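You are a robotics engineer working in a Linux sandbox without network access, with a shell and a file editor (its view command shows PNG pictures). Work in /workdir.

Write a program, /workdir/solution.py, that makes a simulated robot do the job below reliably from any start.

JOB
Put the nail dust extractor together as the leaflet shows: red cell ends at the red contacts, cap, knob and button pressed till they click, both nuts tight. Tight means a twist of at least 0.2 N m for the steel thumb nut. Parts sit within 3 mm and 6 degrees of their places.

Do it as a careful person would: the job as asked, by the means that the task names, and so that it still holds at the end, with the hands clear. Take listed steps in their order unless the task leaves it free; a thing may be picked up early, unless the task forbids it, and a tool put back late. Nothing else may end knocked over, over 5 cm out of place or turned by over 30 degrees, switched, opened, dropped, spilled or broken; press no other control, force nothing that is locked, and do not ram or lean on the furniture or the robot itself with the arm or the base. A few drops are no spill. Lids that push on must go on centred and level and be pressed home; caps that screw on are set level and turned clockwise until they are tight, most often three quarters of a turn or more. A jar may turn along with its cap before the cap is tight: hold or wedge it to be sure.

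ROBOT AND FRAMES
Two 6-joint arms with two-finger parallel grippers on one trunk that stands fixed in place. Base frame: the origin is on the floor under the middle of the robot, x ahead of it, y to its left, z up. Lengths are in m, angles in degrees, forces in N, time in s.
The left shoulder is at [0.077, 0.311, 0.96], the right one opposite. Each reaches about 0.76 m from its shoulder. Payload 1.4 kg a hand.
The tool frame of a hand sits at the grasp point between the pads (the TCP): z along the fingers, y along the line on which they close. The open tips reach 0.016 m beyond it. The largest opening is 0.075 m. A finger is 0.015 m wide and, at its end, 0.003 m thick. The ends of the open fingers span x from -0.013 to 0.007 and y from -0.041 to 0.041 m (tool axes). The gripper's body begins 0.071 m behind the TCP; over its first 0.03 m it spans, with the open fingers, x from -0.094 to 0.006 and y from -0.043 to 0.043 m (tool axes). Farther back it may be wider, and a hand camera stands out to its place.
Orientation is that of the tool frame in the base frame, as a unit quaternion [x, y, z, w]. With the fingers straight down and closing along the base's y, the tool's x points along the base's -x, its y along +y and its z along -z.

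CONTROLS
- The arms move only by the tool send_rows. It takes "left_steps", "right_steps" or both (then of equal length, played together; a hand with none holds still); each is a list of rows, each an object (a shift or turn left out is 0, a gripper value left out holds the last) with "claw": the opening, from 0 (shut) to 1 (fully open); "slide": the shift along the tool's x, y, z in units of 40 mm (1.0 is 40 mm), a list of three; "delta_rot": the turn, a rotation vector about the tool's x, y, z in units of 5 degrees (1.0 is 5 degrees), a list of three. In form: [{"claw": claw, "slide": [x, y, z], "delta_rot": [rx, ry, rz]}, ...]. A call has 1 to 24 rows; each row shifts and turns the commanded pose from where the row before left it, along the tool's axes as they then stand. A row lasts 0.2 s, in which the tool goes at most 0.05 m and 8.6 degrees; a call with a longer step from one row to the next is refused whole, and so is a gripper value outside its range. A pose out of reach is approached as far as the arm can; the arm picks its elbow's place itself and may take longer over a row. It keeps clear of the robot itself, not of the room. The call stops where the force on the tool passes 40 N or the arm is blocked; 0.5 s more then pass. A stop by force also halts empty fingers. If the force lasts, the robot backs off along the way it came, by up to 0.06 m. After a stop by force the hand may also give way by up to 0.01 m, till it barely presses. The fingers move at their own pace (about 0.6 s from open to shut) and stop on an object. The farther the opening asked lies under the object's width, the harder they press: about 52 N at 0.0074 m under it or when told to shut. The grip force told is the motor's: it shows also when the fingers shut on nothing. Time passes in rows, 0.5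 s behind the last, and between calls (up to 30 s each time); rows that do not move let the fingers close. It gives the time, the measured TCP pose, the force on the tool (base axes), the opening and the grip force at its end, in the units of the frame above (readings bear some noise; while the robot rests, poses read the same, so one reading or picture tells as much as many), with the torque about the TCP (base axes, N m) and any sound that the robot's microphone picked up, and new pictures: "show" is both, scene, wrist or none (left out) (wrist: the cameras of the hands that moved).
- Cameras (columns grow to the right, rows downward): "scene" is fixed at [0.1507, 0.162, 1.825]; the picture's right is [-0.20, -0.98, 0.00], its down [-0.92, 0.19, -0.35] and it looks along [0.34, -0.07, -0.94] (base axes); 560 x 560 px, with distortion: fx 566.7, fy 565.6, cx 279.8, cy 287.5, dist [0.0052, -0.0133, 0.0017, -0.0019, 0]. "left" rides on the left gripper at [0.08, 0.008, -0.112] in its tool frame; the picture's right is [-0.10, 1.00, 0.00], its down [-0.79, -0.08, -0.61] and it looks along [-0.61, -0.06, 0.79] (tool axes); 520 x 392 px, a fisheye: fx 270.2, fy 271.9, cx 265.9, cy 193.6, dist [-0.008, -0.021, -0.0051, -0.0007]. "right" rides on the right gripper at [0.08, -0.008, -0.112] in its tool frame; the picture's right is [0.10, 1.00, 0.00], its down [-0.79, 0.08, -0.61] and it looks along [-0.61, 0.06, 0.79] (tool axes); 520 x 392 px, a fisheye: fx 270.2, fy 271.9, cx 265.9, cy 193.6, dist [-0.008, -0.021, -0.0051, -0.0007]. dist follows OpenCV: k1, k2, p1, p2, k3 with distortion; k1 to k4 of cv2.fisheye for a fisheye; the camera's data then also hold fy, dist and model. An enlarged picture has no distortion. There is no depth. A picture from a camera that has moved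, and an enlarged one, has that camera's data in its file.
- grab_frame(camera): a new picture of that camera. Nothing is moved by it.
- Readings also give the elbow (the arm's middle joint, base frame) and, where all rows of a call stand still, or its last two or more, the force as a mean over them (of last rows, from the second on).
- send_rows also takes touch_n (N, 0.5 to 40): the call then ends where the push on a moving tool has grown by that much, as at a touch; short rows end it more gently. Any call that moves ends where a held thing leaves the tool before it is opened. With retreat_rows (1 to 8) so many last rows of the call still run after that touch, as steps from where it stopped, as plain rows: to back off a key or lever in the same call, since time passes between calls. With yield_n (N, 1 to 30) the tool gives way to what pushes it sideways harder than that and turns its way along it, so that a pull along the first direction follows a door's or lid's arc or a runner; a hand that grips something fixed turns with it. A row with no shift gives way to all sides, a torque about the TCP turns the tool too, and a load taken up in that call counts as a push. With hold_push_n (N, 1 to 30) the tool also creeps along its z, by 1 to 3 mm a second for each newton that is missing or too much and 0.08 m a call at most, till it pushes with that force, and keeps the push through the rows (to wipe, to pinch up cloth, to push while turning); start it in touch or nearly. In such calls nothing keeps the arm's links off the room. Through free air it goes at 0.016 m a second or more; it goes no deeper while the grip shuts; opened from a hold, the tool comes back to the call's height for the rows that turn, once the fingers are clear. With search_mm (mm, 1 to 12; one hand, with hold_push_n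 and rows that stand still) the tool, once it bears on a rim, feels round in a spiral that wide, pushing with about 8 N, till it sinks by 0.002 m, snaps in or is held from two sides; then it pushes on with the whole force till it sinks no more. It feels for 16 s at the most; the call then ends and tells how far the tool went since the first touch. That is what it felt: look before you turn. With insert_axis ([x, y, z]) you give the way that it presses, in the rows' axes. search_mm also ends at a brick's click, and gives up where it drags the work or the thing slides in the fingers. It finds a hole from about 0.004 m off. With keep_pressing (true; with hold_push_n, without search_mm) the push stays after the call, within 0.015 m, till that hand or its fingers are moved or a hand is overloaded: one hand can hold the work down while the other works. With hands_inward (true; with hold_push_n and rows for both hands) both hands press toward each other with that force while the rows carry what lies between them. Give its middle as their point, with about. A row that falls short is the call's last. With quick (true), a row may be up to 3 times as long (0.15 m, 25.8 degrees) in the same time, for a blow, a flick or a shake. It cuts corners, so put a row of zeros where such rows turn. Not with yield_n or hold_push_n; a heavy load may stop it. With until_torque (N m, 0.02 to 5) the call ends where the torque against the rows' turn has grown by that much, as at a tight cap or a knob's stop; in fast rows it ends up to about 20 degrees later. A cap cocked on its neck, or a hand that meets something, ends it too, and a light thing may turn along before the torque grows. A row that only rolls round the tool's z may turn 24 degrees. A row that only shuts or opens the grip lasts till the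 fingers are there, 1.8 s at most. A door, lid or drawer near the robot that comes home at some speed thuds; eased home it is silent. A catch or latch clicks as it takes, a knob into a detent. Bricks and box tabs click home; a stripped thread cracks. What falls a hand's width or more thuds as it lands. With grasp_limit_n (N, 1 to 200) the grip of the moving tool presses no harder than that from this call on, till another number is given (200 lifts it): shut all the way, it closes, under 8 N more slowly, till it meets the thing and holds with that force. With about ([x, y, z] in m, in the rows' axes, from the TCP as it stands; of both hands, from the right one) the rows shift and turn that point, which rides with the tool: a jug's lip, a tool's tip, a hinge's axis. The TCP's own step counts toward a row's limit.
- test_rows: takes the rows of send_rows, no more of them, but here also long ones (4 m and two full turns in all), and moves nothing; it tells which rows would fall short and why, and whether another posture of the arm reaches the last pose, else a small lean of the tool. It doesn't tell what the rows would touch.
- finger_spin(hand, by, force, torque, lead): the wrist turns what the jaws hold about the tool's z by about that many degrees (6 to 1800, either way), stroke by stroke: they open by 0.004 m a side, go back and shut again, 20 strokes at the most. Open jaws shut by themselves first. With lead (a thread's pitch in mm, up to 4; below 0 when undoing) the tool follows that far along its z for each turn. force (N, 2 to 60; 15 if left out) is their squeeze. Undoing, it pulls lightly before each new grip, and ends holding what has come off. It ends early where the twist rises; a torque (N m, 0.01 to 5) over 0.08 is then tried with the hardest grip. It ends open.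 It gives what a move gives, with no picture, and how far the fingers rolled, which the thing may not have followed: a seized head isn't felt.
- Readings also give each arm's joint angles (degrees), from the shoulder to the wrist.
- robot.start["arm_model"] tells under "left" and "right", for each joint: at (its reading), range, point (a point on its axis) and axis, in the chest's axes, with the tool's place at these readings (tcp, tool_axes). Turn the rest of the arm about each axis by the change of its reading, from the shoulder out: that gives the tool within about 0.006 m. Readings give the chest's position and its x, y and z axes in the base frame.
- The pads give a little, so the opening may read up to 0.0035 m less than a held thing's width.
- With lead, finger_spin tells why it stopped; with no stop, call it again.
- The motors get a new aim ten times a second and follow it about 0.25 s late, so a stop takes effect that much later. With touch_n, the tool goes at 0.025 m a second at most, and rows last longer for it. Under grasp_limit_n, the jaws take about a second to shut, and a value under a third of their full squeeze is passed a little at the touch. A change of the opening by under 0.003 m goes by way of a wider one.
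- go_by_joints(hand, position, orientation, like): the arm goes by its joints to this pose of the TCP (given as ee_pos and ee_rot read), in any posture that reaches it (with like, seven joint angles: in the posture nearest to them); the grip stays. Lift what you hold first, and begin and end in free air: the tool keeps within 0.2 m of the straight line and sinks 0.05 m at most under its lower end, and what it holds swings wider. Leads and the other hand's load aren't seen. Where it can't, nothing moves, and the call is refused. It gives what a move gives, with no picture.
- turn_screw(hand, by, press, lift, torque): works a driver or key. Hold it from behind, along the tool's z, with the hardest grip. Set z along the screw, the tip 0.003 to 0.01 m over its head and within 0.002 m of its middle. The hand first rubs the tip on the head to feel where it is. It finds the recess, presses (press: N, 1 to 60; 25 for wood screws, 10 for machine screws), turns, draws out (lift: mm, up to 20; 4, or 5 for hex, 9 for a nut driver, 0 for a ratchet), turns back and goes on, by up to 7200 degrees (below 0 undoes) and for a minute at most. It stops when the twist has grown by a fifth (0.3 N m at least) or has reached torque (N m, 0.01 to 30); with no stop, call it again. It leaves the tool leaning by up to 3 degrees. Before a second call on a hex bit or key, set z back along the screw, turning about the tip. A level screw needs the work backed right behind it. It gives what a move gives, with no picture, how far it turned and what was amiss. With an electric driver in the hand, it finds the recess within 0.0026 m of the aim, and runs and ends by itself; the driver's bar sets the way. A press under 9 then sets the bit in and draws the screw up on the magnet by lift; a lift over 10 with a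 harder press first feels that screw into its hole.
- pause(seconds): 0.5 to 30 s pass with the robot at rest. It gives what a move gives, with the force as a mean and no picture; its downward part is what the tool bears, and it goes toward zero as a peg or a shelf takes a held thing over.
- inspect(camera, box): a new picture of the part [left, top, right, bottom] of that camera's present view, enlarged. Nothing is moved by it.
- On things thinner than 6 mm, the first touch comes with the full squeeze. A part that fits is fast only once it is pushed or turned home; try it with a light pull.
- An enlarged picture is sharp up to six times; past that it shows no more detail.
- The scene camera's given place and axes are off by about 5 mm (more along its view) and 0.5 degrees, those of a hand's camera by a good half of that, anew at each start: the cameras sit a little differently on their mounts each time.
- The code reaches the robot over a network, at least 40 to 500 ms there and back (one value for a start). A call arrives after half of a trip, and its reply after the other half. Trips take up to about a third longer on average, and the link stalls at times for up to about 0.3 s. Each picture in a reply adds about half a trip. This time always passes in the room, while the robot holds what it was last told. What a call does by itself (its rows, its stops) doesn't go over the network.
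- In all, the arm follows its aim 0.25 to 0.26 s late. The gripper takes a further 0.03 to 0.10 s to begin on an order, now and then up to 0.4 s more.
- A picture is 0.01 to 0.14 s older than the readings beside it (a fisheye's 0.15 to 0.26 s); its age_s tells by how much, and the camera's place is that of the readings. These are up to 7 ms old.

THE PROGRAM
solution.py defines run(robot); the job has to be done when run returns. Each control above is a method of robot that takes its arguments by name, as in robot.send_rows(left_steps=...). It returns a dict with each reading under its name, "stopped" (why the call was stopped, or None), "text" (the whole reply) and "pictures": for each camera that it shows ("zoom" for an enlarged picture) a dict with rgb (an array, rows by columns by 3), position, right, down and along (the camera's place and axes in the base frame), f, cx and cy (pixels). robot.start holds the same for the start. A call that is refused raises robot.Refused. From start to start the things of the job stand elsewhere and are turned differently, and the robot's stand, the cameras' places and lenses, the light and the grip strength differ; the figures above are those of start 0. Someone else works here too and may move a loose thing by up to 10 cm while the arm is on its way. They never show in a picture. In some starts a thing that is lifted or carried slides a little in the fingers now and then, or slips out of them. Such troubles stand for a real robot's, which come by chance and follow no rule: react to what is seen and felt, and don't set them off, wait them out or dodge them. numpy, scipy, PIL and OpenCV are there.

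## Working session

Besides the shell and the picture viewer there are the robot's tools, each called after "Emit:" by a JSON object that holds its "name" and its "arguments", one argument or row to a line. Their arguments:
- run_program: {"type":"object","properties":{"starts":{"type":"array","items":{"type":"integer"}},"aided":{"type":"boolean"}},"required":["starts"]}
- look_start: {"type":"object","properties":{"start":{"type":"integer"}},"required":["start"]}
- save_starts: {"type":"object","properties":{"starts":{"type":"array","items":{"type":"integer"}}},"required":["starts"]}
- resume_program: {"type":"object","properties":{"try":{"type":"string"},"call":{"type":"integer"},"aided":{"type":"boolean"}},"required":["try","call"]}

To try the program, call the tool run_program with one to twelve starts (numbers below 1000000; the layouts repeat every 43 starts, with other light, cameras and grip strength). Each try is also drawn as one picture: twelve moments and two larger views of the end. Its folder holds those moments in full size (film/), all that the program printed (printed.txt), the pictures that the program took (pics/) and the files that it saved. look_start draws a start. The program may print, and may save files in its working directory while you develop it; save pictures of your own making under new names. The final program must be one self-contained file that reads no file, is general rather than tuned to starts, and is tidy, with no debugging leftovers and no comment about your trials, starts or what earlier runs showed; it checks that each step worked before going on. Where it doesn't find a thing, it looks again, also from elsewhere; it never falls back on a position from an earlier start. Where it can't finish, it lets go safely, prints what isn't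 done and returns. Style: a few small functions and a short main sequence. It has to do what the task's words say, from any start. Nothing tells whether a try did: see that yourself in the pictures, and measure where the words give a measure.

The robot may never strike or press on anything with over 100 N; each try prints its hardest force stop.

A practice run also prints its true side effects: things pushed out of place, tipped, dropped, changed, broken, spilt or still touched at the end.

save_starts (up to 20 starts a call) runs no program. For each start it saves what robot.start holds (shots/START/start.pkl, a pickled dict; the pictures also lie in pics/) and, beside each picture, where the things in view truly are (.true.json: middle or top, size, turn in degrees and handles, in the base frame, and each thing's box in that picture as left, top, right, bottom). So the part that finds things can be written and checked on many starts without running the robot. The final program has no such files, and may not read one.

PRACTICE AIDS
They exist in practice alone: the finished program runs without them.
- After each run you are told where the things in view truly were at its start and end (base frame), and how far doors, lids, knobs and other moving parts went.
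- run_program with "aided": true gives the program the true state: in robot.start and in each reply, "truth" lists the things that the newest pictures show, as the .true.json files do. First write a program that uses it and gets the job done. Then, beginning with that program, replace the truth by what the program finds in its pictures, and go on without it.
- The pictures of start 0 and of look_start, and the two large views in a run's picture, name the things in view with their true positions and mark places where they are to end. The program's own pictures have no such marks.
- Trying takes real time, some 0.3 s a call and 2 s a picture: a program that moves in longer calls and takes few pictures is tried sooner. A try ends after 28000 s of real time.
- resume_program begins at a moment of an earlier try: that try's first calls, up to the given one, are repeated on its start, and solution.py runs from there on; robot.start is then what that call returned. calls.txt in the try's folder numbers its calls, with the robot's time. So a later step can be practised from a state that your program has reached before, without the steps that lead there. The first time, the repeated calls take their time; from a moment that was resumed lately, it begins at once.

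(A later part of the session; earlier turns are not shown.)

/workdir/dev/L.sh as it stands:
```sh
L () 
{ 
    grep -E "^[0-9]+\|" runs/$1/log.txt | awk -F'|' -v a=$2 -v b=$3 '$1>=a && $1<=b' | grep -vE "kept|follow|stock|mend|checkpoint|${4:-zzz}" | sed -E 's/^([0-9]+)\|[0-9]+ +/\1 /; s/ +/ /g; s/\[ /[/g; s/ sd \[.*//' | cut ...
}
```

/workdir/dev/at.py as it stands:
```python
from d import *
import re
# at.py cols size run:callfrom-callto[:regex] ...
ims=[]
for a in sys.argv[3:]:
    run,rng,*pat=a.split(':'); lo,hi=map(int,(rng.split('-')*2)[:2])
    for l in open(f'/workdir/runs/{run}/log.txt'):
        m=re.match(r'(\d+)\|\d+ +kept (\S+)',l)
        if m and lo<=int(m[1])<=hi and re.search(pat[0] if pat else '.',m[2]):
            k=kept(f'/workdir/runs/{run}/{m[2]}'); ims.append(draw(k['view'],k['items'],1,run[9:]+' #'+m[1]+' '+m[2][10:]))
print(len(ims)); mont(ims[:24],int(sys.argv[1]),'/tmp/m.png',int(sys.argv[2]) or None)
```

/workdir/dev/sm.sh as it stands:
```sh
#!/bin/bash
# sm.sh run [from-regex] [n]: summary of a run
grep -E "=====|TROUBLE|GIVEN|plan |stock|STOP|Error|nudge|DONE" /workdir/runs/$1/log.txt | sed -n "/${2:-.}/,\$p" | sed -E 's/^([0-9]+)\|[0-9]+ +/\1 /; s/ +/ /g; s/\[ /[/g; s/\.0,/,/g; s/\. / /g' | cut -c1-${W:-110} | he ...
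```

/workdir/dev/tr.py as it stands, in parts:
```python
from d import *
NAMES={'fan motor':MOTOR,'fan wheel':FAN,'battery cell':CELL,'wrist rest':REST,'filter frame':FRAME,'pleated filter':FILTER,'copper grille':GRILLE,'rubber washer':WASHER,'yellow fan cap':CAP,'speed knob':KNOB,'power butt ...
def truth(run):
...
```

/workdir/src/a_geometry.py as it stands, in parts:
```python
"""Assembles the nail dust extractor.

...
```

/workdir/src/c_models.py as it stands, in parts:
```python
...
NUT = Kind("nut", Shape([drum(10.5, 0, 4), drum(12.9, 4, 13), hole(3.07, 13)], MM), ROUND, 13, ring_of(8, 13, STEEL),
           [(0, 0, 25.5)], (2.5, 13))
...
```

```bash
cd /workdir; . dev/L.sh; W=170 L 016_start7 252 450 "housing|closed|settled|sink|above|relocated|between|^[0-9|]* nut nut|TEXT" | grep -vE "TRUTH [^s]" | sed -E 's/steel thumb nut //' | awk '!/ twist /||/first/||NR<24||NR>60' | cut -c1-165 | head -90
```

```text
252 TRUTH (0.388, -0.089, 0.752) 141.00 0 
252 plan nut left seat cost 1.62 tilt 15.00 25.50 49.50 41.50 [-48. 62. 59. 46. -0. 5.] [-22. 54. 54. 63. 8. 39.]
267 TRUTH (0.51, 0.107, 0.876) -158.00 1 
267 held nut 0.54 [-0.07 -0.11 -0.26 -0.42 -0.26 0.27]
270 TRUTH (0.515, 0.106, 0.863) -158.00 1 
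271 seat 0.62 [-0.26 0.17 -0.68 -0.12 -0.19 -0.13]
271 guide 0.59 [-0.38 0.23 0. 0. -0. 0.09]
276 TRUTH (0.513, 0.107, 0.863) -158.00 0 
277 seat 0.64 [-0.09 0.32 -0.57 -0.1 -0.07 -0.12]
277 guide 0.64 [-0.57 0.26 -0. -0. -0. 0.12]
279 at [0.02 0.37 13.13 0.24 0.64 0.03]
280 push 5 [-1.13 0.39 -0.97 0.06 0.18 -0. ] [5.7, -3.4, 9.4]
281 at [-0.36 0.45 13.12 0.21 0.65 0.03]
282 TRUTH (0.512, 0.107, 0.856) -158.00 0 
282 held nut 0.52 [0.01 -0. -0.05 -0.16 -0.09 -0.44]
282 at [-0.35 0.45 13.07 0.06 0.57 0.03]
282 strokes 105 135 20.00
284 twist 105 15 [0.13 -2.42 -8.22 -0.78 0.05 -104.93] lag [0.03 -1.05 0.14 0.58 0.56 -0.16] M [0.01, 0.05, 0.01] [0.06, -0.1, 0.1] F [-13.8, 4.6, -0.9] 24.80
285 at [1.03 -2.21 5.35 -0.05 0.03 -104.89]
289 TRUTH (0.513, 0.107, 0.849) 99.00 0 
290 stroke 0 height 5.64 [0.39 0.63 5.64 -0.04 0.04 0. ] hand [1.25 0.68 -0.36 -0.96 0.56 -0.58]
292 twist 135 19 [0.83 1.13 -2.16 -0.41 -0.06 -134.4 ] lag [-0.25 -0.37 0.19 0.1 0.22 -0.4 ] M [-0.04, 0.21, -0.05] [0.08, -0.15, 0.11] F [-15.9, 3.4, 0.8] 23.80
297 TRUTH (0.513, 0.107, 0.848) -23.00 0 
298 stroke 1 height 5.22 [0.43 0.75 5.22 -0.31 0.02 0. ] hand [4.34 -0.33 3.82 -0.7 -0.97 -0.65]
305 TRUTH (0.513, 0.107, 0.848) -158.00 0 
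306 stroke 2 height 5.04 [0.24 0.82 5.04 -0.23 0. -0. ] hand [0.36 0.44 2.41 -0.13 -0.59 -0.78]
313 TRUTH (0.514, 0.107, 0.848) 68.00 0 
314 stroke 3 height 4.89 [0.21 0.5 4.89 -0.54 -0.45 -0. ] hand [2.49 0.33 0.31 0.01 -0.37 -0.85]
321 TRUTH (0.514, 0.107, 0.847) -67.00 0 
322 stroke 4 height 4.18 [0.24 1.28 4.18 -0.44 0.13 -0. ] hand [1.87 0.77 0.37 0.02 -0.05 -0.8 ]
329 TRUTH (0.514, 0.107, 0.847) 157.00 0 
330 stroke 5 height 3.91 [0.23 0.98 3.91 -0.48 -0.04 -0. ] hand [1.24 -0.31 -0.04 0.04 -0.24 -0.69]
337 TRUTH (0.514, 0.107, 0.846) 22.00 0 
338 stroke 6 height 3.34 [0.36 1.18 3.34 -0.08 0.35 -0. ] hand [0.82 0.7 1.49 0.1 0.02 -1.03]
345 TRUTH (0.514, 0.107, 0.846) -114.00 0 
346 stroke 7 height 3.01 [0.52 0.75 3.01 -0.63 -0.36 -0. ] hand [1.5 0.36 0.4 -0.1 -0.19 -0.68]
353 TRUTH (0.514, 0.107, 0.846) 112.00 0 
354 stroke 8 height 2.54 [0.18 1.21 2.54 -0.16 0.4 0. ] hand [2.47 -0.19 0.67 0.03 -0.21 -0.79]
361 TRUTH (0.514, 0.107, 0.845) -23.00 0 
362 stroke 9 height 2.46 [0.16 0.76 2.46 -0.41 0.03 -0. ] hand [0.03 1.82 0.09 0.19 0.15 -0.93]
369 TRUTH (0.514, 0.107, 0.845) -158.00 0 
370 stroke 10 height 1.81 [0.2 1.07 1.81 -0.15 0.52 0. ] hand [1.26 1.55 1.16 0.03 0.14 -0.86]
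377 TRUTH (0.514, 0.107, 0.845) 67.00 0 
378 stroke 11 height 1.49 [0.28 1.11 1.49 -0.38 0.22 -0. ] hand [1.49 0.37 1.63 0.14 0.22 -0.85]
385 TRUTH (0.514, 0.107, 0.844) -68.00 0 
386 stroke 12 height 1.11 [0.21 1.11 1.11 -0.22 0.35 -0. ] hand [1.16 1.13 0.8 0.12 0.34 -0.69]
393 TRUTH (0.514, 0.107, 0.844) 157.00 0 
394 stroke 13 height 0.61 [0.27 0.88 0.61 -0.59 0.26 0. ] hand [1.9 0.89 3.94 -0.06 -0.31 -0.64]
396 twist 135 19 [0.05 0.6 -1.5 -0.97 0.02 -134.63] lag [-0.26 -0.89 1.32 -0.94 0.5 -0.18] M [0.04, -0.02, -0.07] [0.12, -0.11, 0.11] F [-11.5, 1.8, 0.7] 23.80
401 TRUTH (0.514, 0.107, 0.843) 22.00 0 
402 stroke 14 height 0.15 [0.34 1.25 0.15 -0.26 0.37 0. ] hand [3.96 0.96 6.07 -0.27 -0.54 -0.41]
404 twist 135 19 [0.78 1.55 -1.54 -1.01 -0.08 -134.39] lag [-0.42 -0.91 1.34 -0.87 0.57 -0.27] M [0.06, 0.03, -0.04] [0.12, -0.12, 0.1] F [-14.5, 3.1, 1.2] 23.80
409 TRUTH (0.514, 0.107, 0.843) -113.00 0 
410 stroke 15 height -0.04 [0.22 0.88 -0.04 -0.53 0.32 0. ] hand [3.51 1.2 4.67 -0.13 -0.57 -0.74]
412 left STOP stopped in row 15 (left hand): the torque grew by the amount asked; the commanded pose is now the measured one
412 twist 135 19 [0.81 -0.21 -0.63 -1.18 -0.11 -81.95] lag [0.94 8.46 -16.52 21.09 -12.45 -54.26] M [-0.02, -0.06, -0.04] [0.01, 0.09, -0.11] F [-1.0, -0.2, -0.2] 24
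417 TRUTH (0.514, 0.107, 0.843) 172.00 0 
418 stroke 16 height -0.15 [0.34 0.92 -0.15 -0.17 0.44 -0. ] hand [-2.2 0.94 -1.44 0.43 0.33 0.79]
421 probe 1 [-0.19 -0.51 0.32 -0.2 0.04 -0.12] lag [0.01 -2.13 1.19 -1.91 -1.37 -1.97] M [0.16, 0.1, 0.07] F [4.9, -3.1, -0.4] 24.80
422 probe 2 [-0.26 -0.58 -0.07 -0.02 0.03 -0.15] lag [0.1 -2.5 1.8 -2.57 -1.67 -3.04] M [0.13, 0.05, 0.2] F [6.2, -3.5, -0.6] 24.80
423 probe 3 [-0.23 -0.12 0.05 0.06 0.04 -0.71] lag [0.08 -2.62 2.06 -2.88 -1.82 -3.48] M [0.1, -0.02, 0.25] F [12.5, -6.4, 0.2] 24.80
424 probe 4 [0.21 0.5 0.1 0.17 0.22 -1.6 ] lag [0.01 -2.99 2.77 -3.44 -1.86 -3.51] M [0.13, -0.01, 0.25] F [11.1, -6.3, -0.1] 25.20
425 probe 5 [0.09 0.34 0.22 0.27 0.27 -2.97] lag [0.06 -3.03 2.86 -3.45 -1.91 -3.14] M [0.11, -0.02, 0.23] F [13.0, -6.1, 1.0] 25.20
426 probe 6 [0.53 1.11 0.04 0.42 0.33 -4.05] lag [-0. -3.18 3.1 -3.58 -2.04 -2.97] M [0.17, 0.04, 0.21] F [14.1, -7.3, 0.4] 25.20
430 TRUTH (0.514, 0.107, 0.843) 171.00 0 
431 stroke 17 height -0.47 [0.41 1.13 -0.47 -0.16 0.38 0. ] hand [-1.35 0.9 2.49 0.13 -0. 0.72]
434 probe 1 [-0.01 -0.18 0.48 -0.21 -0.01 -0.08] lag [-0.03 -2.07 1.11 -1.84 -1.38 -1.97] M [0.08, -0.08, 0.1] F [1.1, -0.7, -1.3] 24.50
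435 probe 2 [-0.22 -0.08 0.02 -0.06 0.05 -0.04] lag [0.03 -2.45 1.73 -2.56 -1.65 -3.1 ] M [0.12, 0.05, 0.21] F [4.1, -2.4, -0.6] 24.50
436 probe 3 [-0.32 -0.27 -0.08 -0.05 0.05 -0.35] lag [0.07 -2.65 2.08 -2.96 -1.77 -3.85] M [0.04, -0.04, 0.31] F [11.2, -5.9, -0.3] 24.50
437 probe 4 [0.05 0.47 -0.02 0.02 -0.02 -1.21] lag [0.02 -2.62 2.03 -2.91 -1.89 -3.92] M [0.12, -0.01, 0.38] F [12.4, -8.2, 2.4] 24.50
438 probe 5 [-0.02 0.47 -0.01 -0.02 -0.04 -2.03] lag [0.02 -2.59 1.98 -2.9 -1.93 -4.1 ] M [0.08, -0.04, 0.38] F [13.1, -7.4, 1.5] 24.50
439 probe 6 [0.59 0.97 -0.01 -0.59 0.32 -2.99] lag [0.27 -2.79 2.4 -3.13 -1.28 -3.95] M [0.21, 0.13, 0.37] F [13.8, -8.9, 2.0] 24.80
443 TRUTH (0.514, 0.107, 0.843) 167.00 0 
444 stroke 18 height 0.04 [0.06 0.42 0.04 -0.14 0.4 0. ] hand [-0.35 0.81 4.64 -0.63 -0.24 0.82]
448 ===== nut
```

```bash
cd /workdir
. dev/L.sh; for s in 10 9 7; do grep stock runs/016_start$s/log.txt | grep -oE "\('(nut|washer)[^)]*\)" | tr '\n' ' '; echo; done; W=130 L 016_start10 242 257 "TEXT|TRUTH [^s]"; cd dev; python at.py 4 300 016_start10:242-265 016_start10:281-300
```

```text
('washer', [345.0, 502.0, 744.0], np.float64(0.69) ('washer', [235.0, 497.0, 745.0], np.float64(0.63) ('nut', [325.0, -145.0, 741.0], np.float64(0.78) ('nut', [210.0, -84.0, 741.0], np.float64(0.77) 
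('washer', [260.0, -207.0, 743.0], np.float64(0.72) ('washer', [282.0, 137.0, 748.0], np.float64(0.72) ('nut', [301.0, -185.0, 741.0], np.float64(0.78) ('nut', [352.0, -162.0, 739.0], np.float64(0.78) 
('washer', [290.0, -72.0, 742.0], np.float64(0.68) ('washer', [281.0, 65.0, 746.0], np.float64(0.68) ('nut', [412.0, -128.0, 739.0], np.float64(0.77) 
242 placed washer 0.74 [-0.18 0.16 0.22 -0.26 -0.03 -0.38]
242 ===== nut
242 plan nut left seat cost 5.87 tilt 5.00 25.50 32.50 41.50 [-66. 64. 59. 69. -0. 48.] [-25. 45. 72. 67. -4. 38.]
245 relocated nut 0.58 [4.95 -4.73 6.82 -11.43 -0.86 -0.13] z 747.44 tilt 1.24
245 plan nut left seat cost 2.86 tilt 5.00 25.50 49.50 41.50 [-64. 54. 75. 53. -4. 45.] [-25. 45. 72. 67. -4. 38.]
248 relocated nut 0.58 [-0.55 -0.36 -0.01 -0.45 -0.35 -0. ] z 747.43 tilt 0.57
250 above nut 0.43 [0.47 -0.4 0.48 -0.4 -2.29 0.07]
253 between nut 0.06 [1.43 -0.78 -0.1 -0.18 0.79 -0.12]
253 TROUBLE the nut is not between the fingers
257 plan nut left seat cost 2.83 tilt 5.00 25.50 49.50 41.50 [-64. 54. 75. 54. -4. 45.] [-25. 45. 72. 67. -4. 38.]
14
```

View /tmp/m.png

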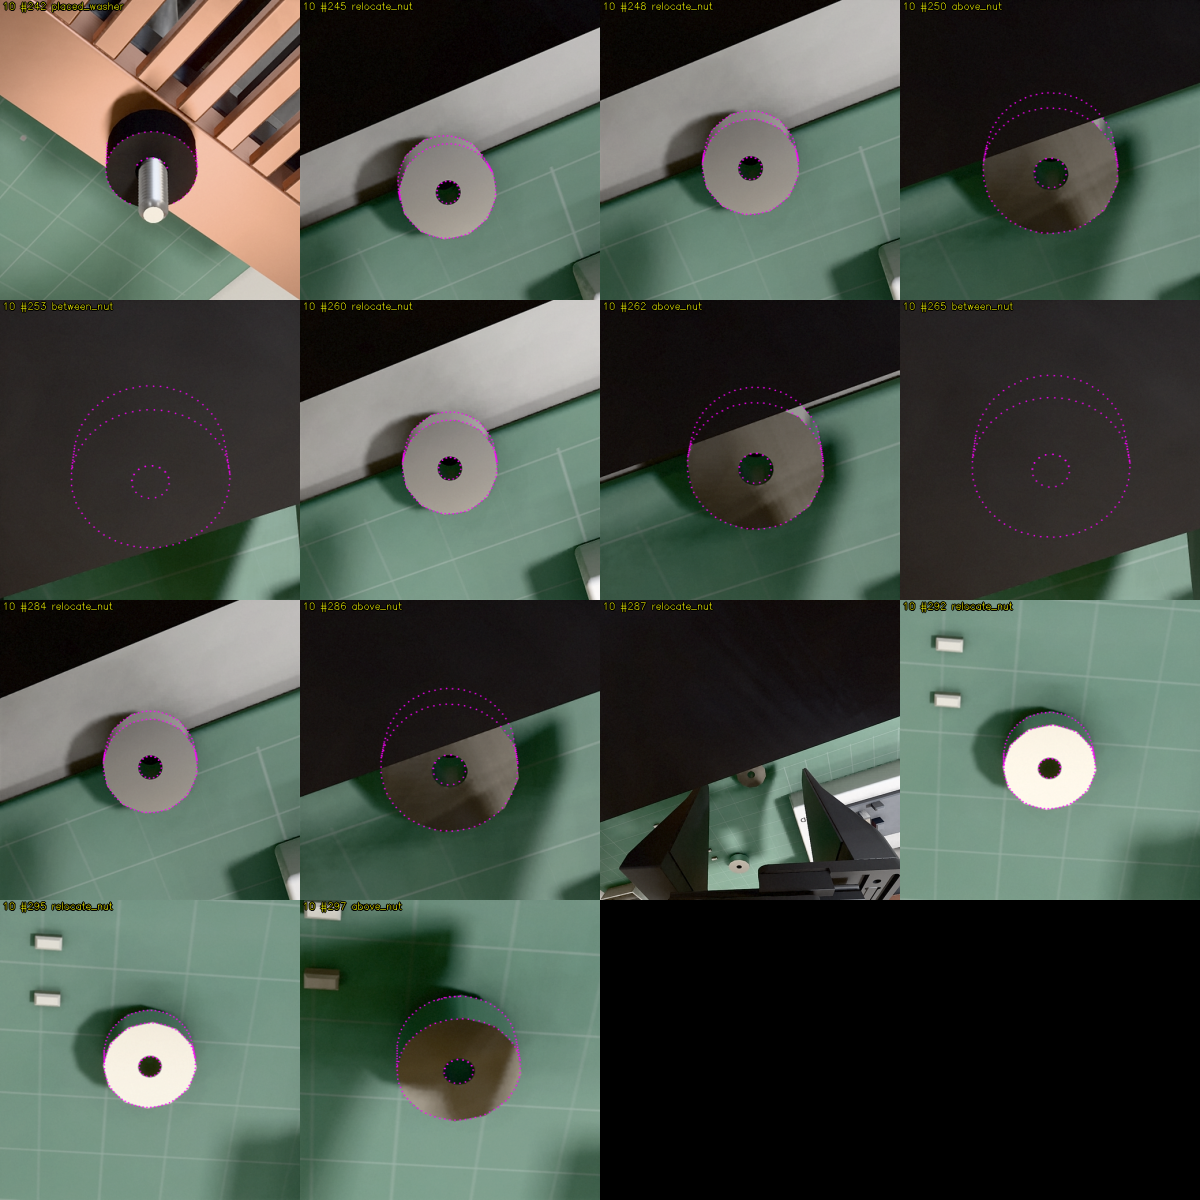

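```bash
cd /workdir; for s in 1 3 8 11; do echo "--- $s"; W=75 dev/sm.sh 016_start$s "=====" 40 | grep -v stock | sed -E 's/ \[.*//; s/cost //; s/tilt //'| tr '\n' ';'; echo; done; cd dev; python at.py 6 260 016_start7:29-52:survey 016_start7:448-479:survey
```

```text
--- 1
35 ===== motor;59 plan motor left seat 1.66 25.00 38 62 54;99 ===== fan;99 plan fan left seat 0.91 25.00 26 50 42;145 ===== cap;145 plan cap left shove 6.39 5.32 0 0 0;156 plan cap left shove 6.05 5.32 0 0 0;159 plan cap left seat 2.04 25.00 16 40 21;215 ===== cell;215 plan cell right seat 1.07 0.00 14 38 24;256 plan cell right seat 0.83 10.00 14 38 24;341 ===== cell;341 plan cell right seat 1.84 0.00 14 38 19;345 plan cell right seat 2.53 10.00 14 30 19;383 ===== knob;383 plan knob left shove 6.09 4.23 0 0 0;388 plan knob left seat 0.22 15.00 23.60 47.60 39.60;425 ===== button;425 plan button left seat 0.47 5.00 17 41 33;467 ===== wrist rest;467 plan wrist rest right seat 0.65 5.00 56 75 72;512 DONE;
--- 3
28 ===== motor;52 plan motor left seat 6.89 40.00 38 62 43;91 ===== fan;91 plan fan left seat 3.16 40.00 26 50 42;128 ===== cap;128 plan cap left shove 6.05 1.97 0 0 0;146 plan cap left shove 1.13 1.97 0 0 0;149 plan cap right seat 3.08 35.00 16 40 21;189 ===== cell;189 plan cell right seat 0.89 0.00 14 38 24;235 plan cell right seat 0.81 5.00 14 38 24;285 ===== cell;285 plan cell right shove 8.70 9.81 0 0 0;296 plan cell right shove 8.80 9.58 0 0 0;301 plan cell right shove 8.66 8.30 0 0 0;304 plan cell right shove 8.68 6.78 0 0 0;307 GIVEN UP the cell cannot be taken;307 DONE;
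--- 8
28 ===== frame;53 plan frame left seat 0.14 10.00 13 37 29;89 ===== filter;89 plan filter right seat 3.56 40.00 54 75 64;93 plan filter right seat 3.78 35.00 54 75 64;96 plan filter right seat 3.76 35.00 54 75 64;148 ===== filter;148 plan filter left shove 4.44 31.47 0 0 0;165 plan filter left seat 1.71 20.00 54 75 64;169 plan filter left seat 0.99 20.00 54 75 64;173 plan filter left seat 1.51 20.00 54 75 64;196 TROUBLE the housing is not seen;208 plan filter left seat 1.50 20.00 54 75 64;232 TROUBLE the housing is not seen;244 plan filter left seat 1.51 20.00 54 75 64;264 TROUBLE the housing is not seen;276 plan filter left seat 1.51 20.00 54 75 64;293 TROUBLE the housing is not seen;305 plan filter left seat 1.51 20.00 54 75 64;324 TROUBLE the housing is not seen;336 plan filter left seat 1.52 20.00 54 75 64;351 TROUBLE the housing is not seen;363 plan filter left seat 1.52 20.00 54 75 64;382 TROUBLE the housing is not seen;394 plan filter left seat 1.53 20.00 54 75 64;409 TROUBLE the housing is not seen;421 plan filter left seat 1.52 20.00 54 75 64;438 TROUBLE the housing is not seen;450 GIVEN UP the filter could not be fitted;450 DONE;
--- 11
28 ===== frame;53 plan frame left seat 0.07 5.00 13 37 29;93 plan frame left seat 0.07 5.00 13 37 29;138 ===== filter;138 plan filter right seat 1.33 20.00 54 75 64;142 plan filter right seat 1.34 20.00 54 75 64;182 ===== filter;182 plan filter left seat 1.45 25.00 54 75 64;225 GIVEN UP the filter cannot be taken;225 DONE;
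24
```

View /tmp/m.png

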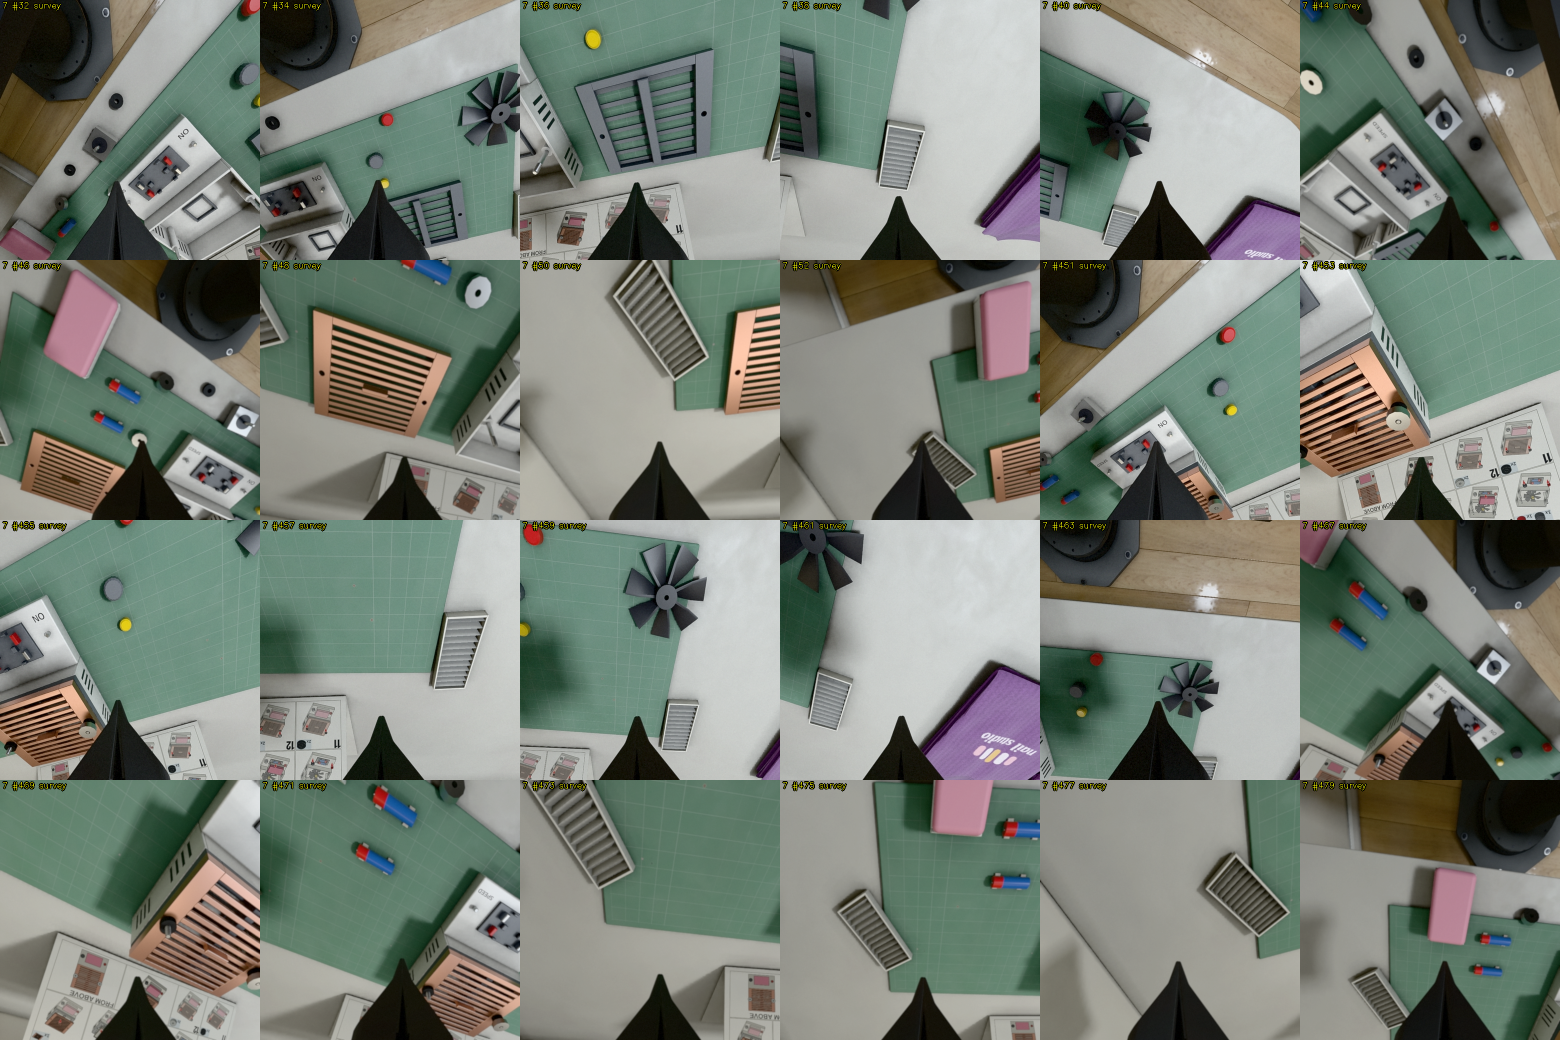

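```bash
cd /workdir; . dev/L.sh; W=120 L 016_start8 75 196 "TEXT|sink|relocated|above|between|settled|TRUTH [^fp]|TRUTH fan|TRUTH pow" | sed -E 's/pleated //; s/filter frame/frame/' | head -70; cd dev; python at.py 5 300 016_start8:80-196:'hous|seat|placed|held'
```

```text
75 TRUTH frame (0.509, 0.069, 0.859) -90.00 1 
75 seat 0.65 [-0.32 0.42 0.64 -0.02 -0.2 -0.01]
77 at [-0.64 -1.09 44.41 0.17 0.38 0.3 ]
78 push 6 [-1.57 1.16 -14.6 0.53 0.83 -0.16] [2.8, 0.2, 2.4]
79 at [-1.16 -0.23 29.73 0.62 1. 0.04]
82 push 6 [-0.41 0.14 -3.63 0.15 0.16 -0.06] [-0.5, 0.5, 8.1]
83 at [-1.2 -0.69 -0.71 0.26 0.29 0.02]
83 at [-1.2 -0.69 -0.71 0.26 0.29 0.02]
88 TRUTH frame (0.509, 0.07, 0.814) -90.00 0 
88 housing left 0.59 [1.84 -1.03 0.69 -0.16 -0.25 -0.08]
89 placed frame 0.60 [-0.72 -0.27 3.39 -0.65 -3.91 -0.1 ]
89 ===== filter
89 plan filter right seat cost 3.56 tilt 40.00 54 75 64 [-4. 40. 102. 5. 8. 18.] [50. 58. 54. 37. -30. -44.]
93 plan filter right seat cost 3.78 tilt 35.00 54 75 64 [-8. 30. 122. -9. 13. 19.] [51. 59. 50. 44. -26. -46.]
96 plan filter right seat cost 3.76 tilt 35.00 54 75 64 [-7. 35. 114. -5. 12. 18.] [51. 59. 50. 44. -26. -46.]
112 closed 53.10 54
115 TRUTH filter (0.509, 0.103, 0.836) -90.00 2 
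115 held filter 0.74 [-0.44 -0.22 0.26 -0.3 0.33 -0.09]
116 housing right 0.56 [-1.37 1.09 1.13 0.12 0.03 -0.08]
118 TRUTH frame (0.509, 0.069, 0.814) -90.00 0 
118 TRUTH filter (0.51, 0.104, 0.823) -90.00 0 
119 seat 0.56 [-0.17 -0.48 0.21 -0.01 -0.07 -0.19]
119 guide 0.57 [0.23 -0.42 0.01 0. -0. 0.01]
121 TRUTH filter (0.509, 0.105, 0.822) -90.00 0 
122 seat 0.57 [0.7 -1.43 -0.14 0.01 -0.12 -0.17]
122 guide 0.57 [0.26 -0.46 0.01 0. 0. 0.01]
131 TRUTH filter (0.51, 0.105, 0.82) -90.00 1 
132 seat 0.57 [0.9 -1.72 0.05 0.08 -0.09 -0.33]
132 guide 0.59 [0.23 -0.38 0.01 0. 0. 0.09]
147 TRUTH frame (0.508, 0.069, 0.848) -90.00 2 
147 TRUTH filter (0.509, 0.105, 0.855) -90.00 2 
147 housing right 0.39 [0.38 -0.94 0.02 -0.08 -0.04 -0.17]
147 housing right 0.40 [0.48 -1.29 -0.18 0.01 -0. -0.38]
148 placed filter 0.22 [0.44 0.06 6.45 -0.47 1.14 -3.32]
148 ===== filter
148 plan filter left shove cost 4.44 tilt 31.47 0 0 0 [18. 67. 54. 25. -2. -13.] [18. 49. 89. 8. -3. -13.]
153 TRUTH frame (0.511, -0.048, 0.801) -97.00 22 
153 TRUTH filter (0.514, -0.025, 0.83) -100.00 65 
155 TRUTH filter (0.588, 0.469, 0.753) -169.00 5 
165 plan filter left seat cost 1.71 tilt 20.00 54 75 64 [16. 61. 57. 58. 15. 92.] [-33. 45. 73. 41. 7. 35.]
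169 TRUTH filter (0.535, 0.462, 0.754) -175.00 6 
169 plan filter left seat cost 0.99 tilt 20.00 54 75 64 [22. 40. 100. 20. -13. -10.] [-33. 45. 73. 41. 7. 35.]
173 plan filter left seat cost 1.51 tilt 20.00 54 75 64 [18. 57. 66. 50. 12. 81.] [-33. 45. 73. 41. 7. 35.]
192 closed 53.10 54
195 TRUTH filter (0.511, 0.036, 0.848) 90.00 1 
195 held filter 0.72 [1. 0.03 0.77 -0.46 -1.82 0.33]
196 housing left 0.36 [-1.21 -0.1 -0.55 -0.01 -0.01 0.08]
196 housing left 0.36 [-1.2 -0.04 -0.51 0.02 -0.05 0.07]
196 TROUBLE the housing is not seen
16
```

View /tmp/m.png

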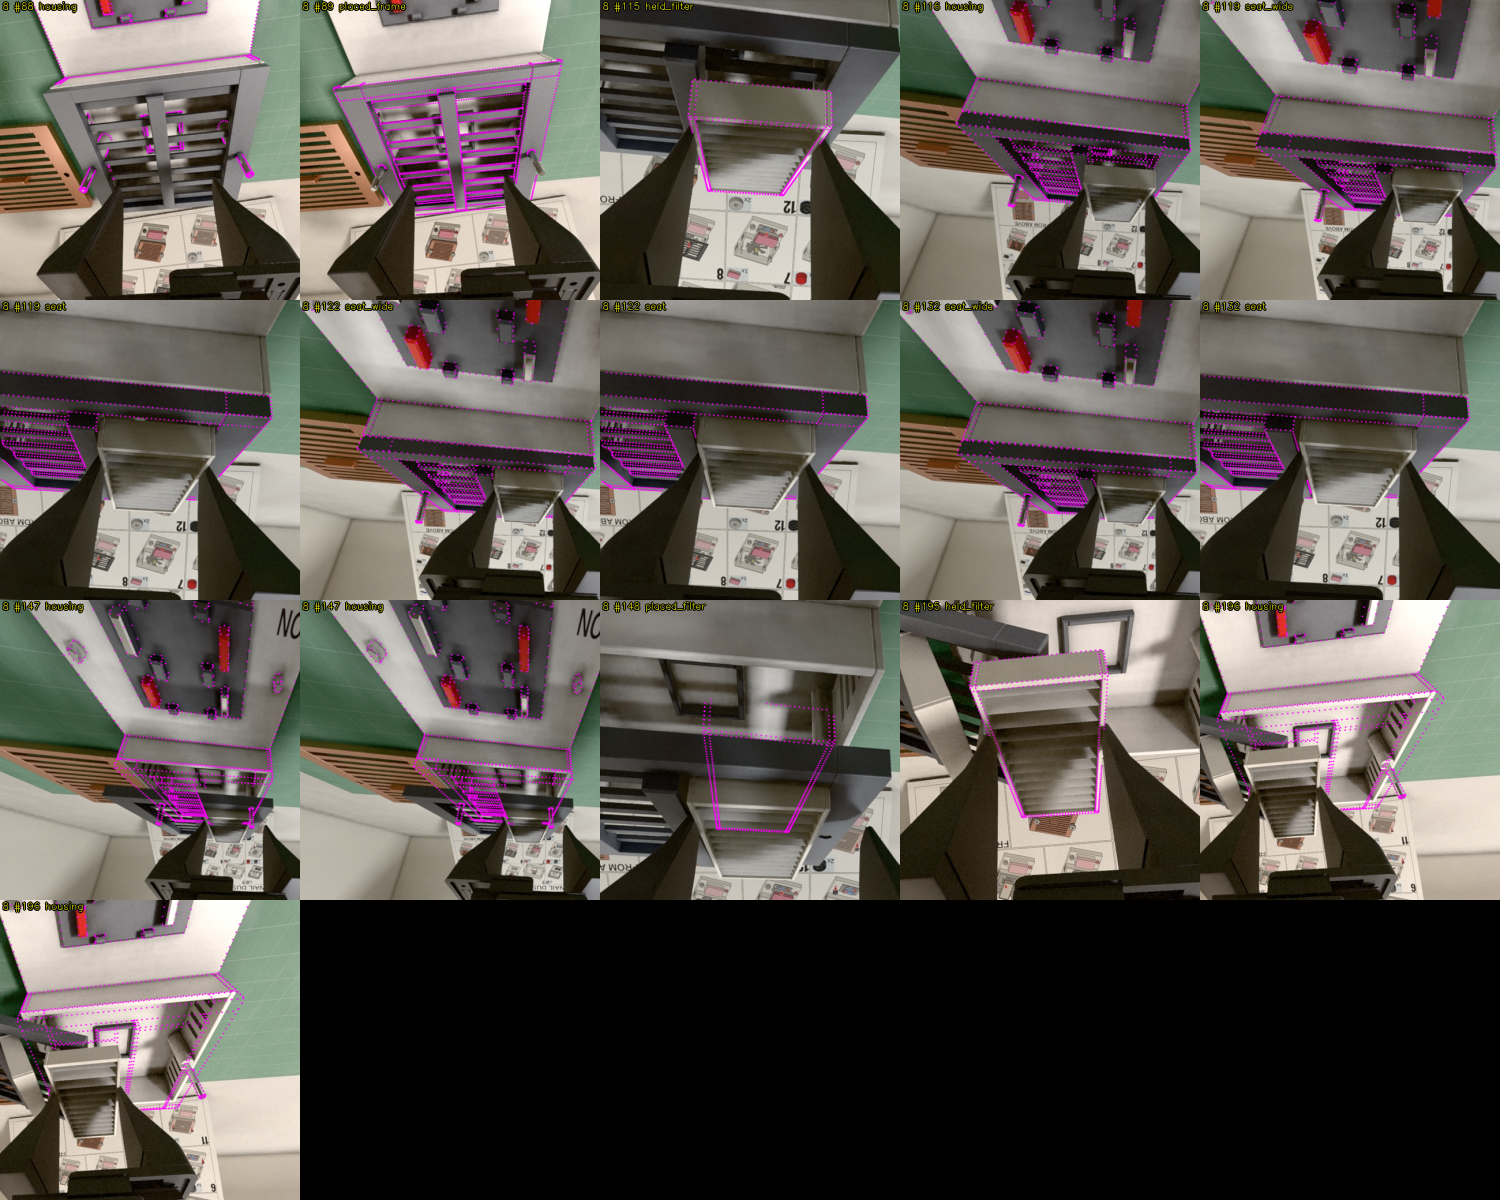

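```bash
cd /workdir; awk -F'|' '$1>=112 && $1<=147' runs/016_start8/log.txt | grep -E "follow|mend|sink|TRUTH pleated" | sed -E 's/^([0-9]+)\|[0-9]+ +/\1 /; s/ +/ /g; s/\[ /[/g' | cut -c1-150 | head -40
```

```text
114 follow [0.08 -0.87 -0.26 0.16 -0.51 -0.28] [-0.02 -0.32 12.46 -11.14 0.08 -0.01] [0.22 1.64 0.87 2.08 1.16 1.14] 47.22
115 TRUTH pleated filter (0.509, 0.103, 0.836) -90.00 2 
117 follow [0. -0.29 -0.93 0.64 0.4 0.17] [0.21 -1.72 5.64 -6.08 -0.52 -0.41] [0.5 1.64 0.71 1.99 1.27 1.14] 53.79
118 TRUTH pleated filter (0.51, 0.104, 0.823) -90.00 0 
119 mend 0 [0. -0.01 0. -0.01 0.21 0.05] tilt [-0.11 0.17] dz -0.16 [1.15 1.02 0.85]
120 mend 1 [0. -0.12 0. -0. 0.05 0.01] tilt [-0.4 -0.07] dz 1.15 [1.15 1.25 0.85]
121 TRUTH pleated filter (0.509, 0.105, 0.822) -90.00 0 
122 mend 0 [0. -0.03 0. -0.07 -0.31 0.22] tilt [-0.03 0.13] dz 0.80 [1.15 1.25 0.85]
123 mend 1 [0. -0.02 0. -0.16 -0.49 0.33] tilt [0.05 0.25] dz 1.05 [1.15 1.49 0.85]
124 mend 2 [0. -0.01 0. 0.27 -0.01 0.25] tilt [-0.07 0.07] dz -0.36 [1.25 1.66 0.85]
125 mend 3 [0. -0.09 0. 0.19 -0.12 0.24] tilt [-0.03 0.19] dz 0.72 [1.49 1.66 0.85]
126 mend 4 [0. -0.17 0. 0.19 -0.15 0.24] tilt [-0.07 0.21] dz 1.54 [1.72 1.66 0.85]
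127 mend 5 [0. -0.27 0. 0.2 -0.06 0.22] tilt [-0.22 0.17] dz 2.45 [1.99 1.66 0.85]
128 mend 6 [0. -0.37 0. 0.38 -0.07 0.21] tilt [-0.28 0.24] dz 3.13 [2.3 1.66 0.85]
129 mend 7 [0. -0.39 0. 0.38 -0.1 0.21] tilt [-0.36 0.31] dz 3.37 [2.3 1.66 0.85]
130 mend 8 [0. -0.38 0. 0.41 -0.12 0.2 ] tilt [-0.46 0.4 ] dz 3.25 [2.3 1.66 0.85]
131 TRUTH pleated filter (0.51, 0.105, 0.82) -90.00 1 
132 mend 0 [0. -0.39 0. 0.42 -0.21 0.14] tilt [-0.38 0.49] dz 3.44 [2.3 1.66 0.85]
133 mend 1 [0. -0.33 0. 0.32 -0.53 0.23] tilt [-0.09 0.83] dz 3.38 [2.3 1.7 0.85]
134 mend 2 [0. -0.33 0. 0.28 -0.63 0.25] tilt [-0.05 0.92] dz 3.52 [2.3 2.07 0.85]
135 mend 3 [0. -0.3 0. 0.24 -0.58 0.24] tilt [0.1 1.1] dz 3.25 [2.3 2.1 0.85]
136 mend 4 [0. -0.37 0. 0.4 -0.11 0.24] tilt [0.09 1.23] dz 3.15 [2.3 2.1 0.85]
137 mend 5 [0. -0.37 0. 0.35 -0.22 0.19] tilt [0.07 1.43] dz 3.39 [2.3 2.1 0.85]
138 mend 6 [0. -0.37 0. 0.43 -0.11 0.22] tilt [0.07 1.54] dz 3.04 [2.3 2.1 0.85]
139 mend 7 [0. -0.39 0. 0.41 -0.12 0.17] tilt [-0.05 1.61] dz 3.35 [2.3 2.1 0.85]
140 mend 8 [0. -0.4 0. 0.4 -0.06 0.16] tilt [-0.12 1.6 ] dz 3.33 [2.3 2.1 0.85]
141 sink -0.48 [0. -0.5 0.67 -0.63 -0.11 -0.04]
144 follow [-0.05 -0.78 -1.51 1.64 0.05 0.03] [0. -0.45 -4.86 5.31 0. 0. ] [0.22 1.81 1.14 0.93 1.27 1.14] 51.59
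147 TRUTH pleated filter (0.509, 0.105, 0.855) -90.00 2 
```

```bash
cd /workdir; awk -F'|' '$1>=53 && $1<=226' runs/016_start11/log.txt | grep -E "mend|sink|TRUTH (pleated|filter)|placed|plan|push| at |TEXT" | grep -v kept | sed -E 's/^([0-9]+)\|[0-9]+ +/\1 /; s/ +/ /g; s/\[ /[/g; s/ sd \[.*//; s/pleated //' | cut -c1-100 | awk '!/mend/ || $1>200' | head -70; cd dev; python at.py 5 300 016_start11:85-93:'placed' 016_start11:170-182:'seat$|placed' 016_start11:200-226:'seat$|placed|held'
```

```text
53 plan frame left seat cost 0.07 tilt 5.00 13 37 29 [-2. 58. 66. 49. -0. 1.] [-31. 43. 80. 53. 2. 2
59 TRUTH filter frame (0.521, 0.324, 0.756) -90.00 0 
93 plan frame left seat cost 0.07 tilt 5.00 13 37 29 [3. 58. 67. 50. -1. -4.] [-31. 43. 80. 53. 2. 2
103 sink 0.82 [0.01 0.61 0.03 -0.04 -0.04 -0.01]
105 sink 0.29 [-0.05 0.41 0.01 0.01 0.03 -0.03]
111 TRUTH filter frame (0.411, 0.068, 0.878) -92.00 1 
114 TRUTH filter frame (0.414, 0.069, 0.862) -92.00 0 
125 TRUTH filter frame (0.413, 0.069, 0.861) -92.00 0 
127 sink 0.81 [-0.03 1.1 0.07 -0.05 0.04 -0.03]
128 at [-1.6 0.98 40.47 0.27 0.66 -0.08]
128 at [-1.6 0.98 40.47 0.27 0.66 -0.08]
131 push 6 [-0.02 0.78 -1.25 0.18 0.01 0. ] [-1.0, 0.4, 7.5]
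132 at [-0.18 -0.33 0.69 -0. 0.29 -0.06]
132 at [-0.18 -0.33 0.69 -0. 0.29 -0.06]
137 TRUTH filter frame (0.413, 0.069, 0.814) -92.00 0 
138 placed frame 0.62 [-0.48 -0.35 1.81 -0.48 -1.9 -0.09]
138 plan filter right seat cost 1.33 tilt 20.00 54 75 64 [-7. 55. 71. 40. 1. -3.] [53. 56. 52. 57. -
142 plan filter right seat cost 1.34 tilt 20.00 54 75 64 [-8. 46. 89. 23. 4. -2.] [53. 56. 52. 57. -
151 sink 0.80 [0.11 0.79 0.05 -0.07 -0.02 0.02]
154 sink 0.11 [-0.07 0.1 0.07 -0.04 0.02 0.09]
159 TRUTH filter (0.413, 0.103, 0.841) 89.00 1 
162 TRUTH filter frame (0.413, 0.068, 0.814) -92.00 0 
162 TRUTH filter (0.416, 0.105, 0.828) 88.00 0 
170 TRUTH filter (0.414, 0.106, 0.83) 88.00 1 
173 TRUTH filter (0.415, 0.105, 0.83) 88.00 0 
175 sink 0.61 [-0. 0.09 0.43 -0.06 -0. -0.02]
181 TRUTH filter (0.414, 0.103, 0.816) 88.00 0 
182 placed filter 0.75 [-0.32 -0.16 1.52 0. 0.05 -0.15]
182 plan filter left seat cost 1.45 tilt 25.00 54 75 64 [23. 63. 57. 40. 2. 36.] [-42. 28. 101. 30. 
193 sink 0.87 [0.01 1.01 0.24 -0.06 -0.03 -0.03]
200 TRUTH filter (0.397, 0.034, 0.846) -90.00 6 
203 TRUTH filter (0.401, 0.032, 0.832) -92.00 5 
204 mend 0 [0. 0.99 0. 0.13 -0.01 -0.02] tilt [0.01 -0.24] dz -7.46 [1.38 1.14 0.85]
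205 mend 1 [0. 1.02 0. -0.38 -0.03 -0.04] tilt [-0. -0.22] dz -7.04 [1.12 1.14 0.85]
206 mend 2 [0. 1.02 0. -0.24 -0.06 -0.03] tilt [0. -0.21] dz -7.24 [0.97 1.14 0.85]
207 mend 3 [0. 0.99 0. 0.28 0.03 -0.02] tilt [-0.08 -0.18] dz -7.66 [1.13 1.14 0.85]
208 mend 4 [0. 1. 0. 0.38 0.09 -0.02] tilt [-0.13 -0.14] dz -7.88 [1.39 1.14 0.85]
209 mend 5 [0. 1.01 0. -0.2 0.16 0. ] tilt [-0.16 -0.09] dz -7.17 [1.28 1.14 0.85]
210 mend 6 [0. 1.02 0. -0.47 0.19 -0.01] tilt [-0.18 -0.09] dz -6.90 [0.94 1.14 0.85]
211 mend 7 [0. 0.99 0. 0.2 -0.01 -0.02] tilt [-0.14 -0.14] dz -7.55 [1.06 1.1 0.85]
212 mend 8 [0. 1. 0. 0.21 -0.02 -0.02] tilt [-0.13 -0.15] dz -7.65 [1.2 1.1 0.85]
213 TRUTH filter (0.402, 0.032, 0.832) -92.00 5 
214 mend 0 [0. 0.98 0. 0.23 -0.09 -0.02] tilt [-0.05 -0.21] dz -7.62 [1.2 1.1 0.85]
215 mend 1 [0. 0.97 0. 0.1 -0.11 -0.03] tilt [-0.04 -0.21] dz -7.37 [1.28 1.1 0.85]
217 mend 0 [0. 0.99 0. 0.09 -0.08 -0.04] tilt [-0.09 -0.18] dz -7.48 [1.28 1.1 0.85]
218 sink 0.88 [0. 0.54 0.01 0.02 -0.03 0.09]
224 TRUTH filter (0.402, 0.033, 0.82) -91.00 5 
225 placed filter 0.67 [-8.31 -0.36 5.36 -0.54 4.14 0.61]
8
```

View /tmp/m.png

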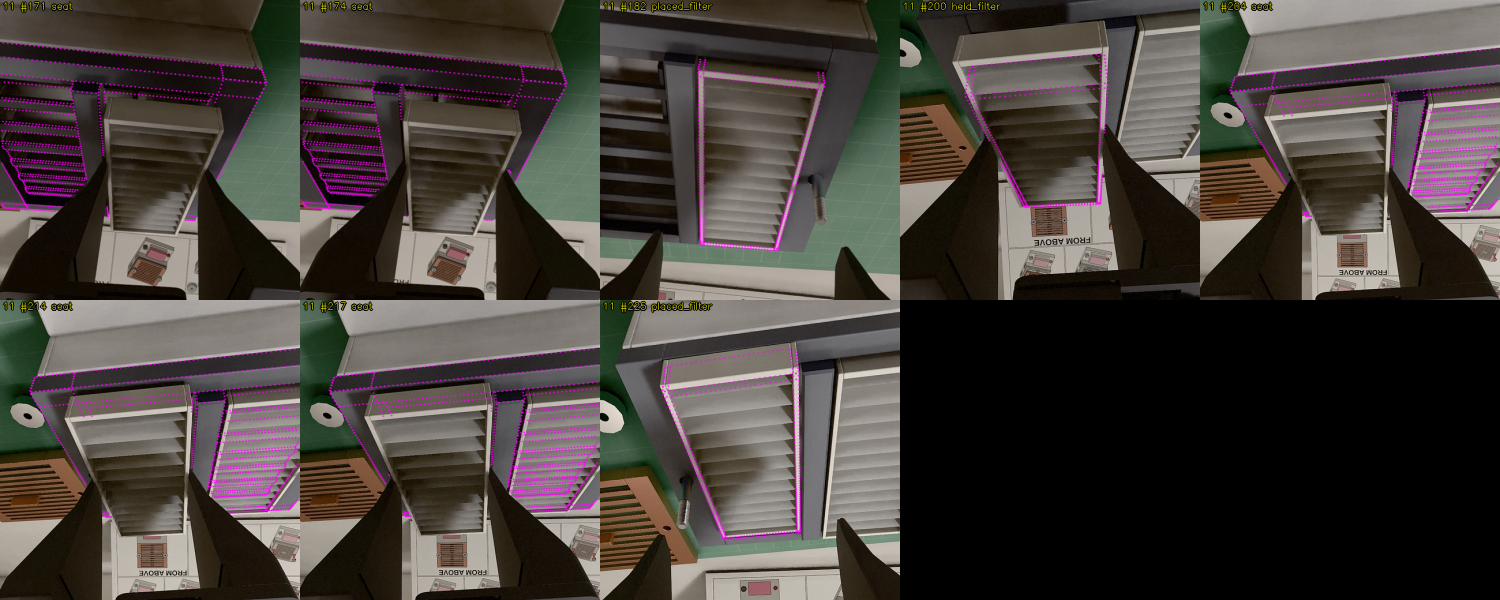

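```bash
cd /workdir
. dev/L.sh; W=110 L 016_start0 89 200 "TEXT|sink|relocated|above|between|TRUTH [^ce]" | sed -E 's/copper //; s/extractor //' | head -50; cd dev; python at.py 5 300 016_start0:89-200:'hous|seat$|placed|held|betw|miss'
```

```text
89 placed frame 0.63 [-0.08 0.65 1.59 0.16 -0.84 0.45]
89 ===== grille
89 plan grille right seat cost 6.20 tilt 45.00 34.80 58.80 50.80 [3. 70. 45. 45. 44. 65.] [35. 60. 52. 25. -23
109 settled [4.85 -0.29 7.76 0.17 -0.03 -0.05]
110 closed 35.00 34.80
113 TRUTH housing (0.573, 0.034, 0.798) -83.00 0 
113 TRUTH grille (0.586, -0.04, 0.894) -91.00 58 
113 held grille 0.44 [-1.23 1.2 2.48 -0.06 8.24 0.79]
114 housing right 0.24 [1.77 1.3 0.43 0.21 -0.23 -0.02]
114 housing right 0.57 [9.39 19.21 -0.48 0.15 -0.06 7.19]
116 TRUTH housing (0.574, 0.034, 0.798) -83.00 0 
116 TRUTH grille (0.582, -0.037, 0.891) -88.00 54 
117 seat 0.57 [1.35 0.53 -2.25 0.4 0.1 0.18]
126 TRUTH housing (0.586, 0.052, 0.798) -74.00 0 
126 TRUTH grille (0.593, 0.039, 0.89) -82.00 48 
127 seat 0.29 [0.65 2.04 1.15 -0.23 0.11 0.14]
136 TRUTH grille (0.592, 0.042, 0.886) -83.00 46 
137 seat 0.29 [1.73 0.57 0.56 -0.11 0.06 0.03]
147 at [-11.95 -4.08 53.64 -6.17 -5.79 0.57]
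148 push 6 [-2.58 0.47 -5.13 -0. 0.78 0.17] [0.6, 2.1, 6.7]
149 at [-13.58 -4.48 52.29 -6.06 -5.41 0.36]
150 TRUTH housing (0.591, 0.051, 0.798) -72.00 0 
150 TRUTH grille (0.593, 0.044, 0.879) -83.00 39 
152 held grille 0.47 [0.33 0.92 -4.71 -2.58 9.22 -1.91]
153 housing right 0.27 [1.34 -0.02 1.14 -0.02 -0.21 -0.11]
153 housing right 0.33 [249.32 65.98 0.62 0.01 -0.02 10.47]
153 TROUBLE the housing is not seen
157 TRUTH grille (0.632, -0.191, 0.793) -13.00 28 
157 held grille 0.47 [0.3 1.32 0.94 -0.54 -2.57 -2.78]
160 put down [13.58 -3.8 21.93 1.4 -4.49 0.02]
163 plan grille right seat cost 7.15 tilt 45.00 34.80 58.80 50.80 [2. 67. 47. 43. 45. 66.] [36. 65. 43. 27. -1
166 TRUTH grille (0.634, -0.199, 0.758) -10.00 0 
13
```

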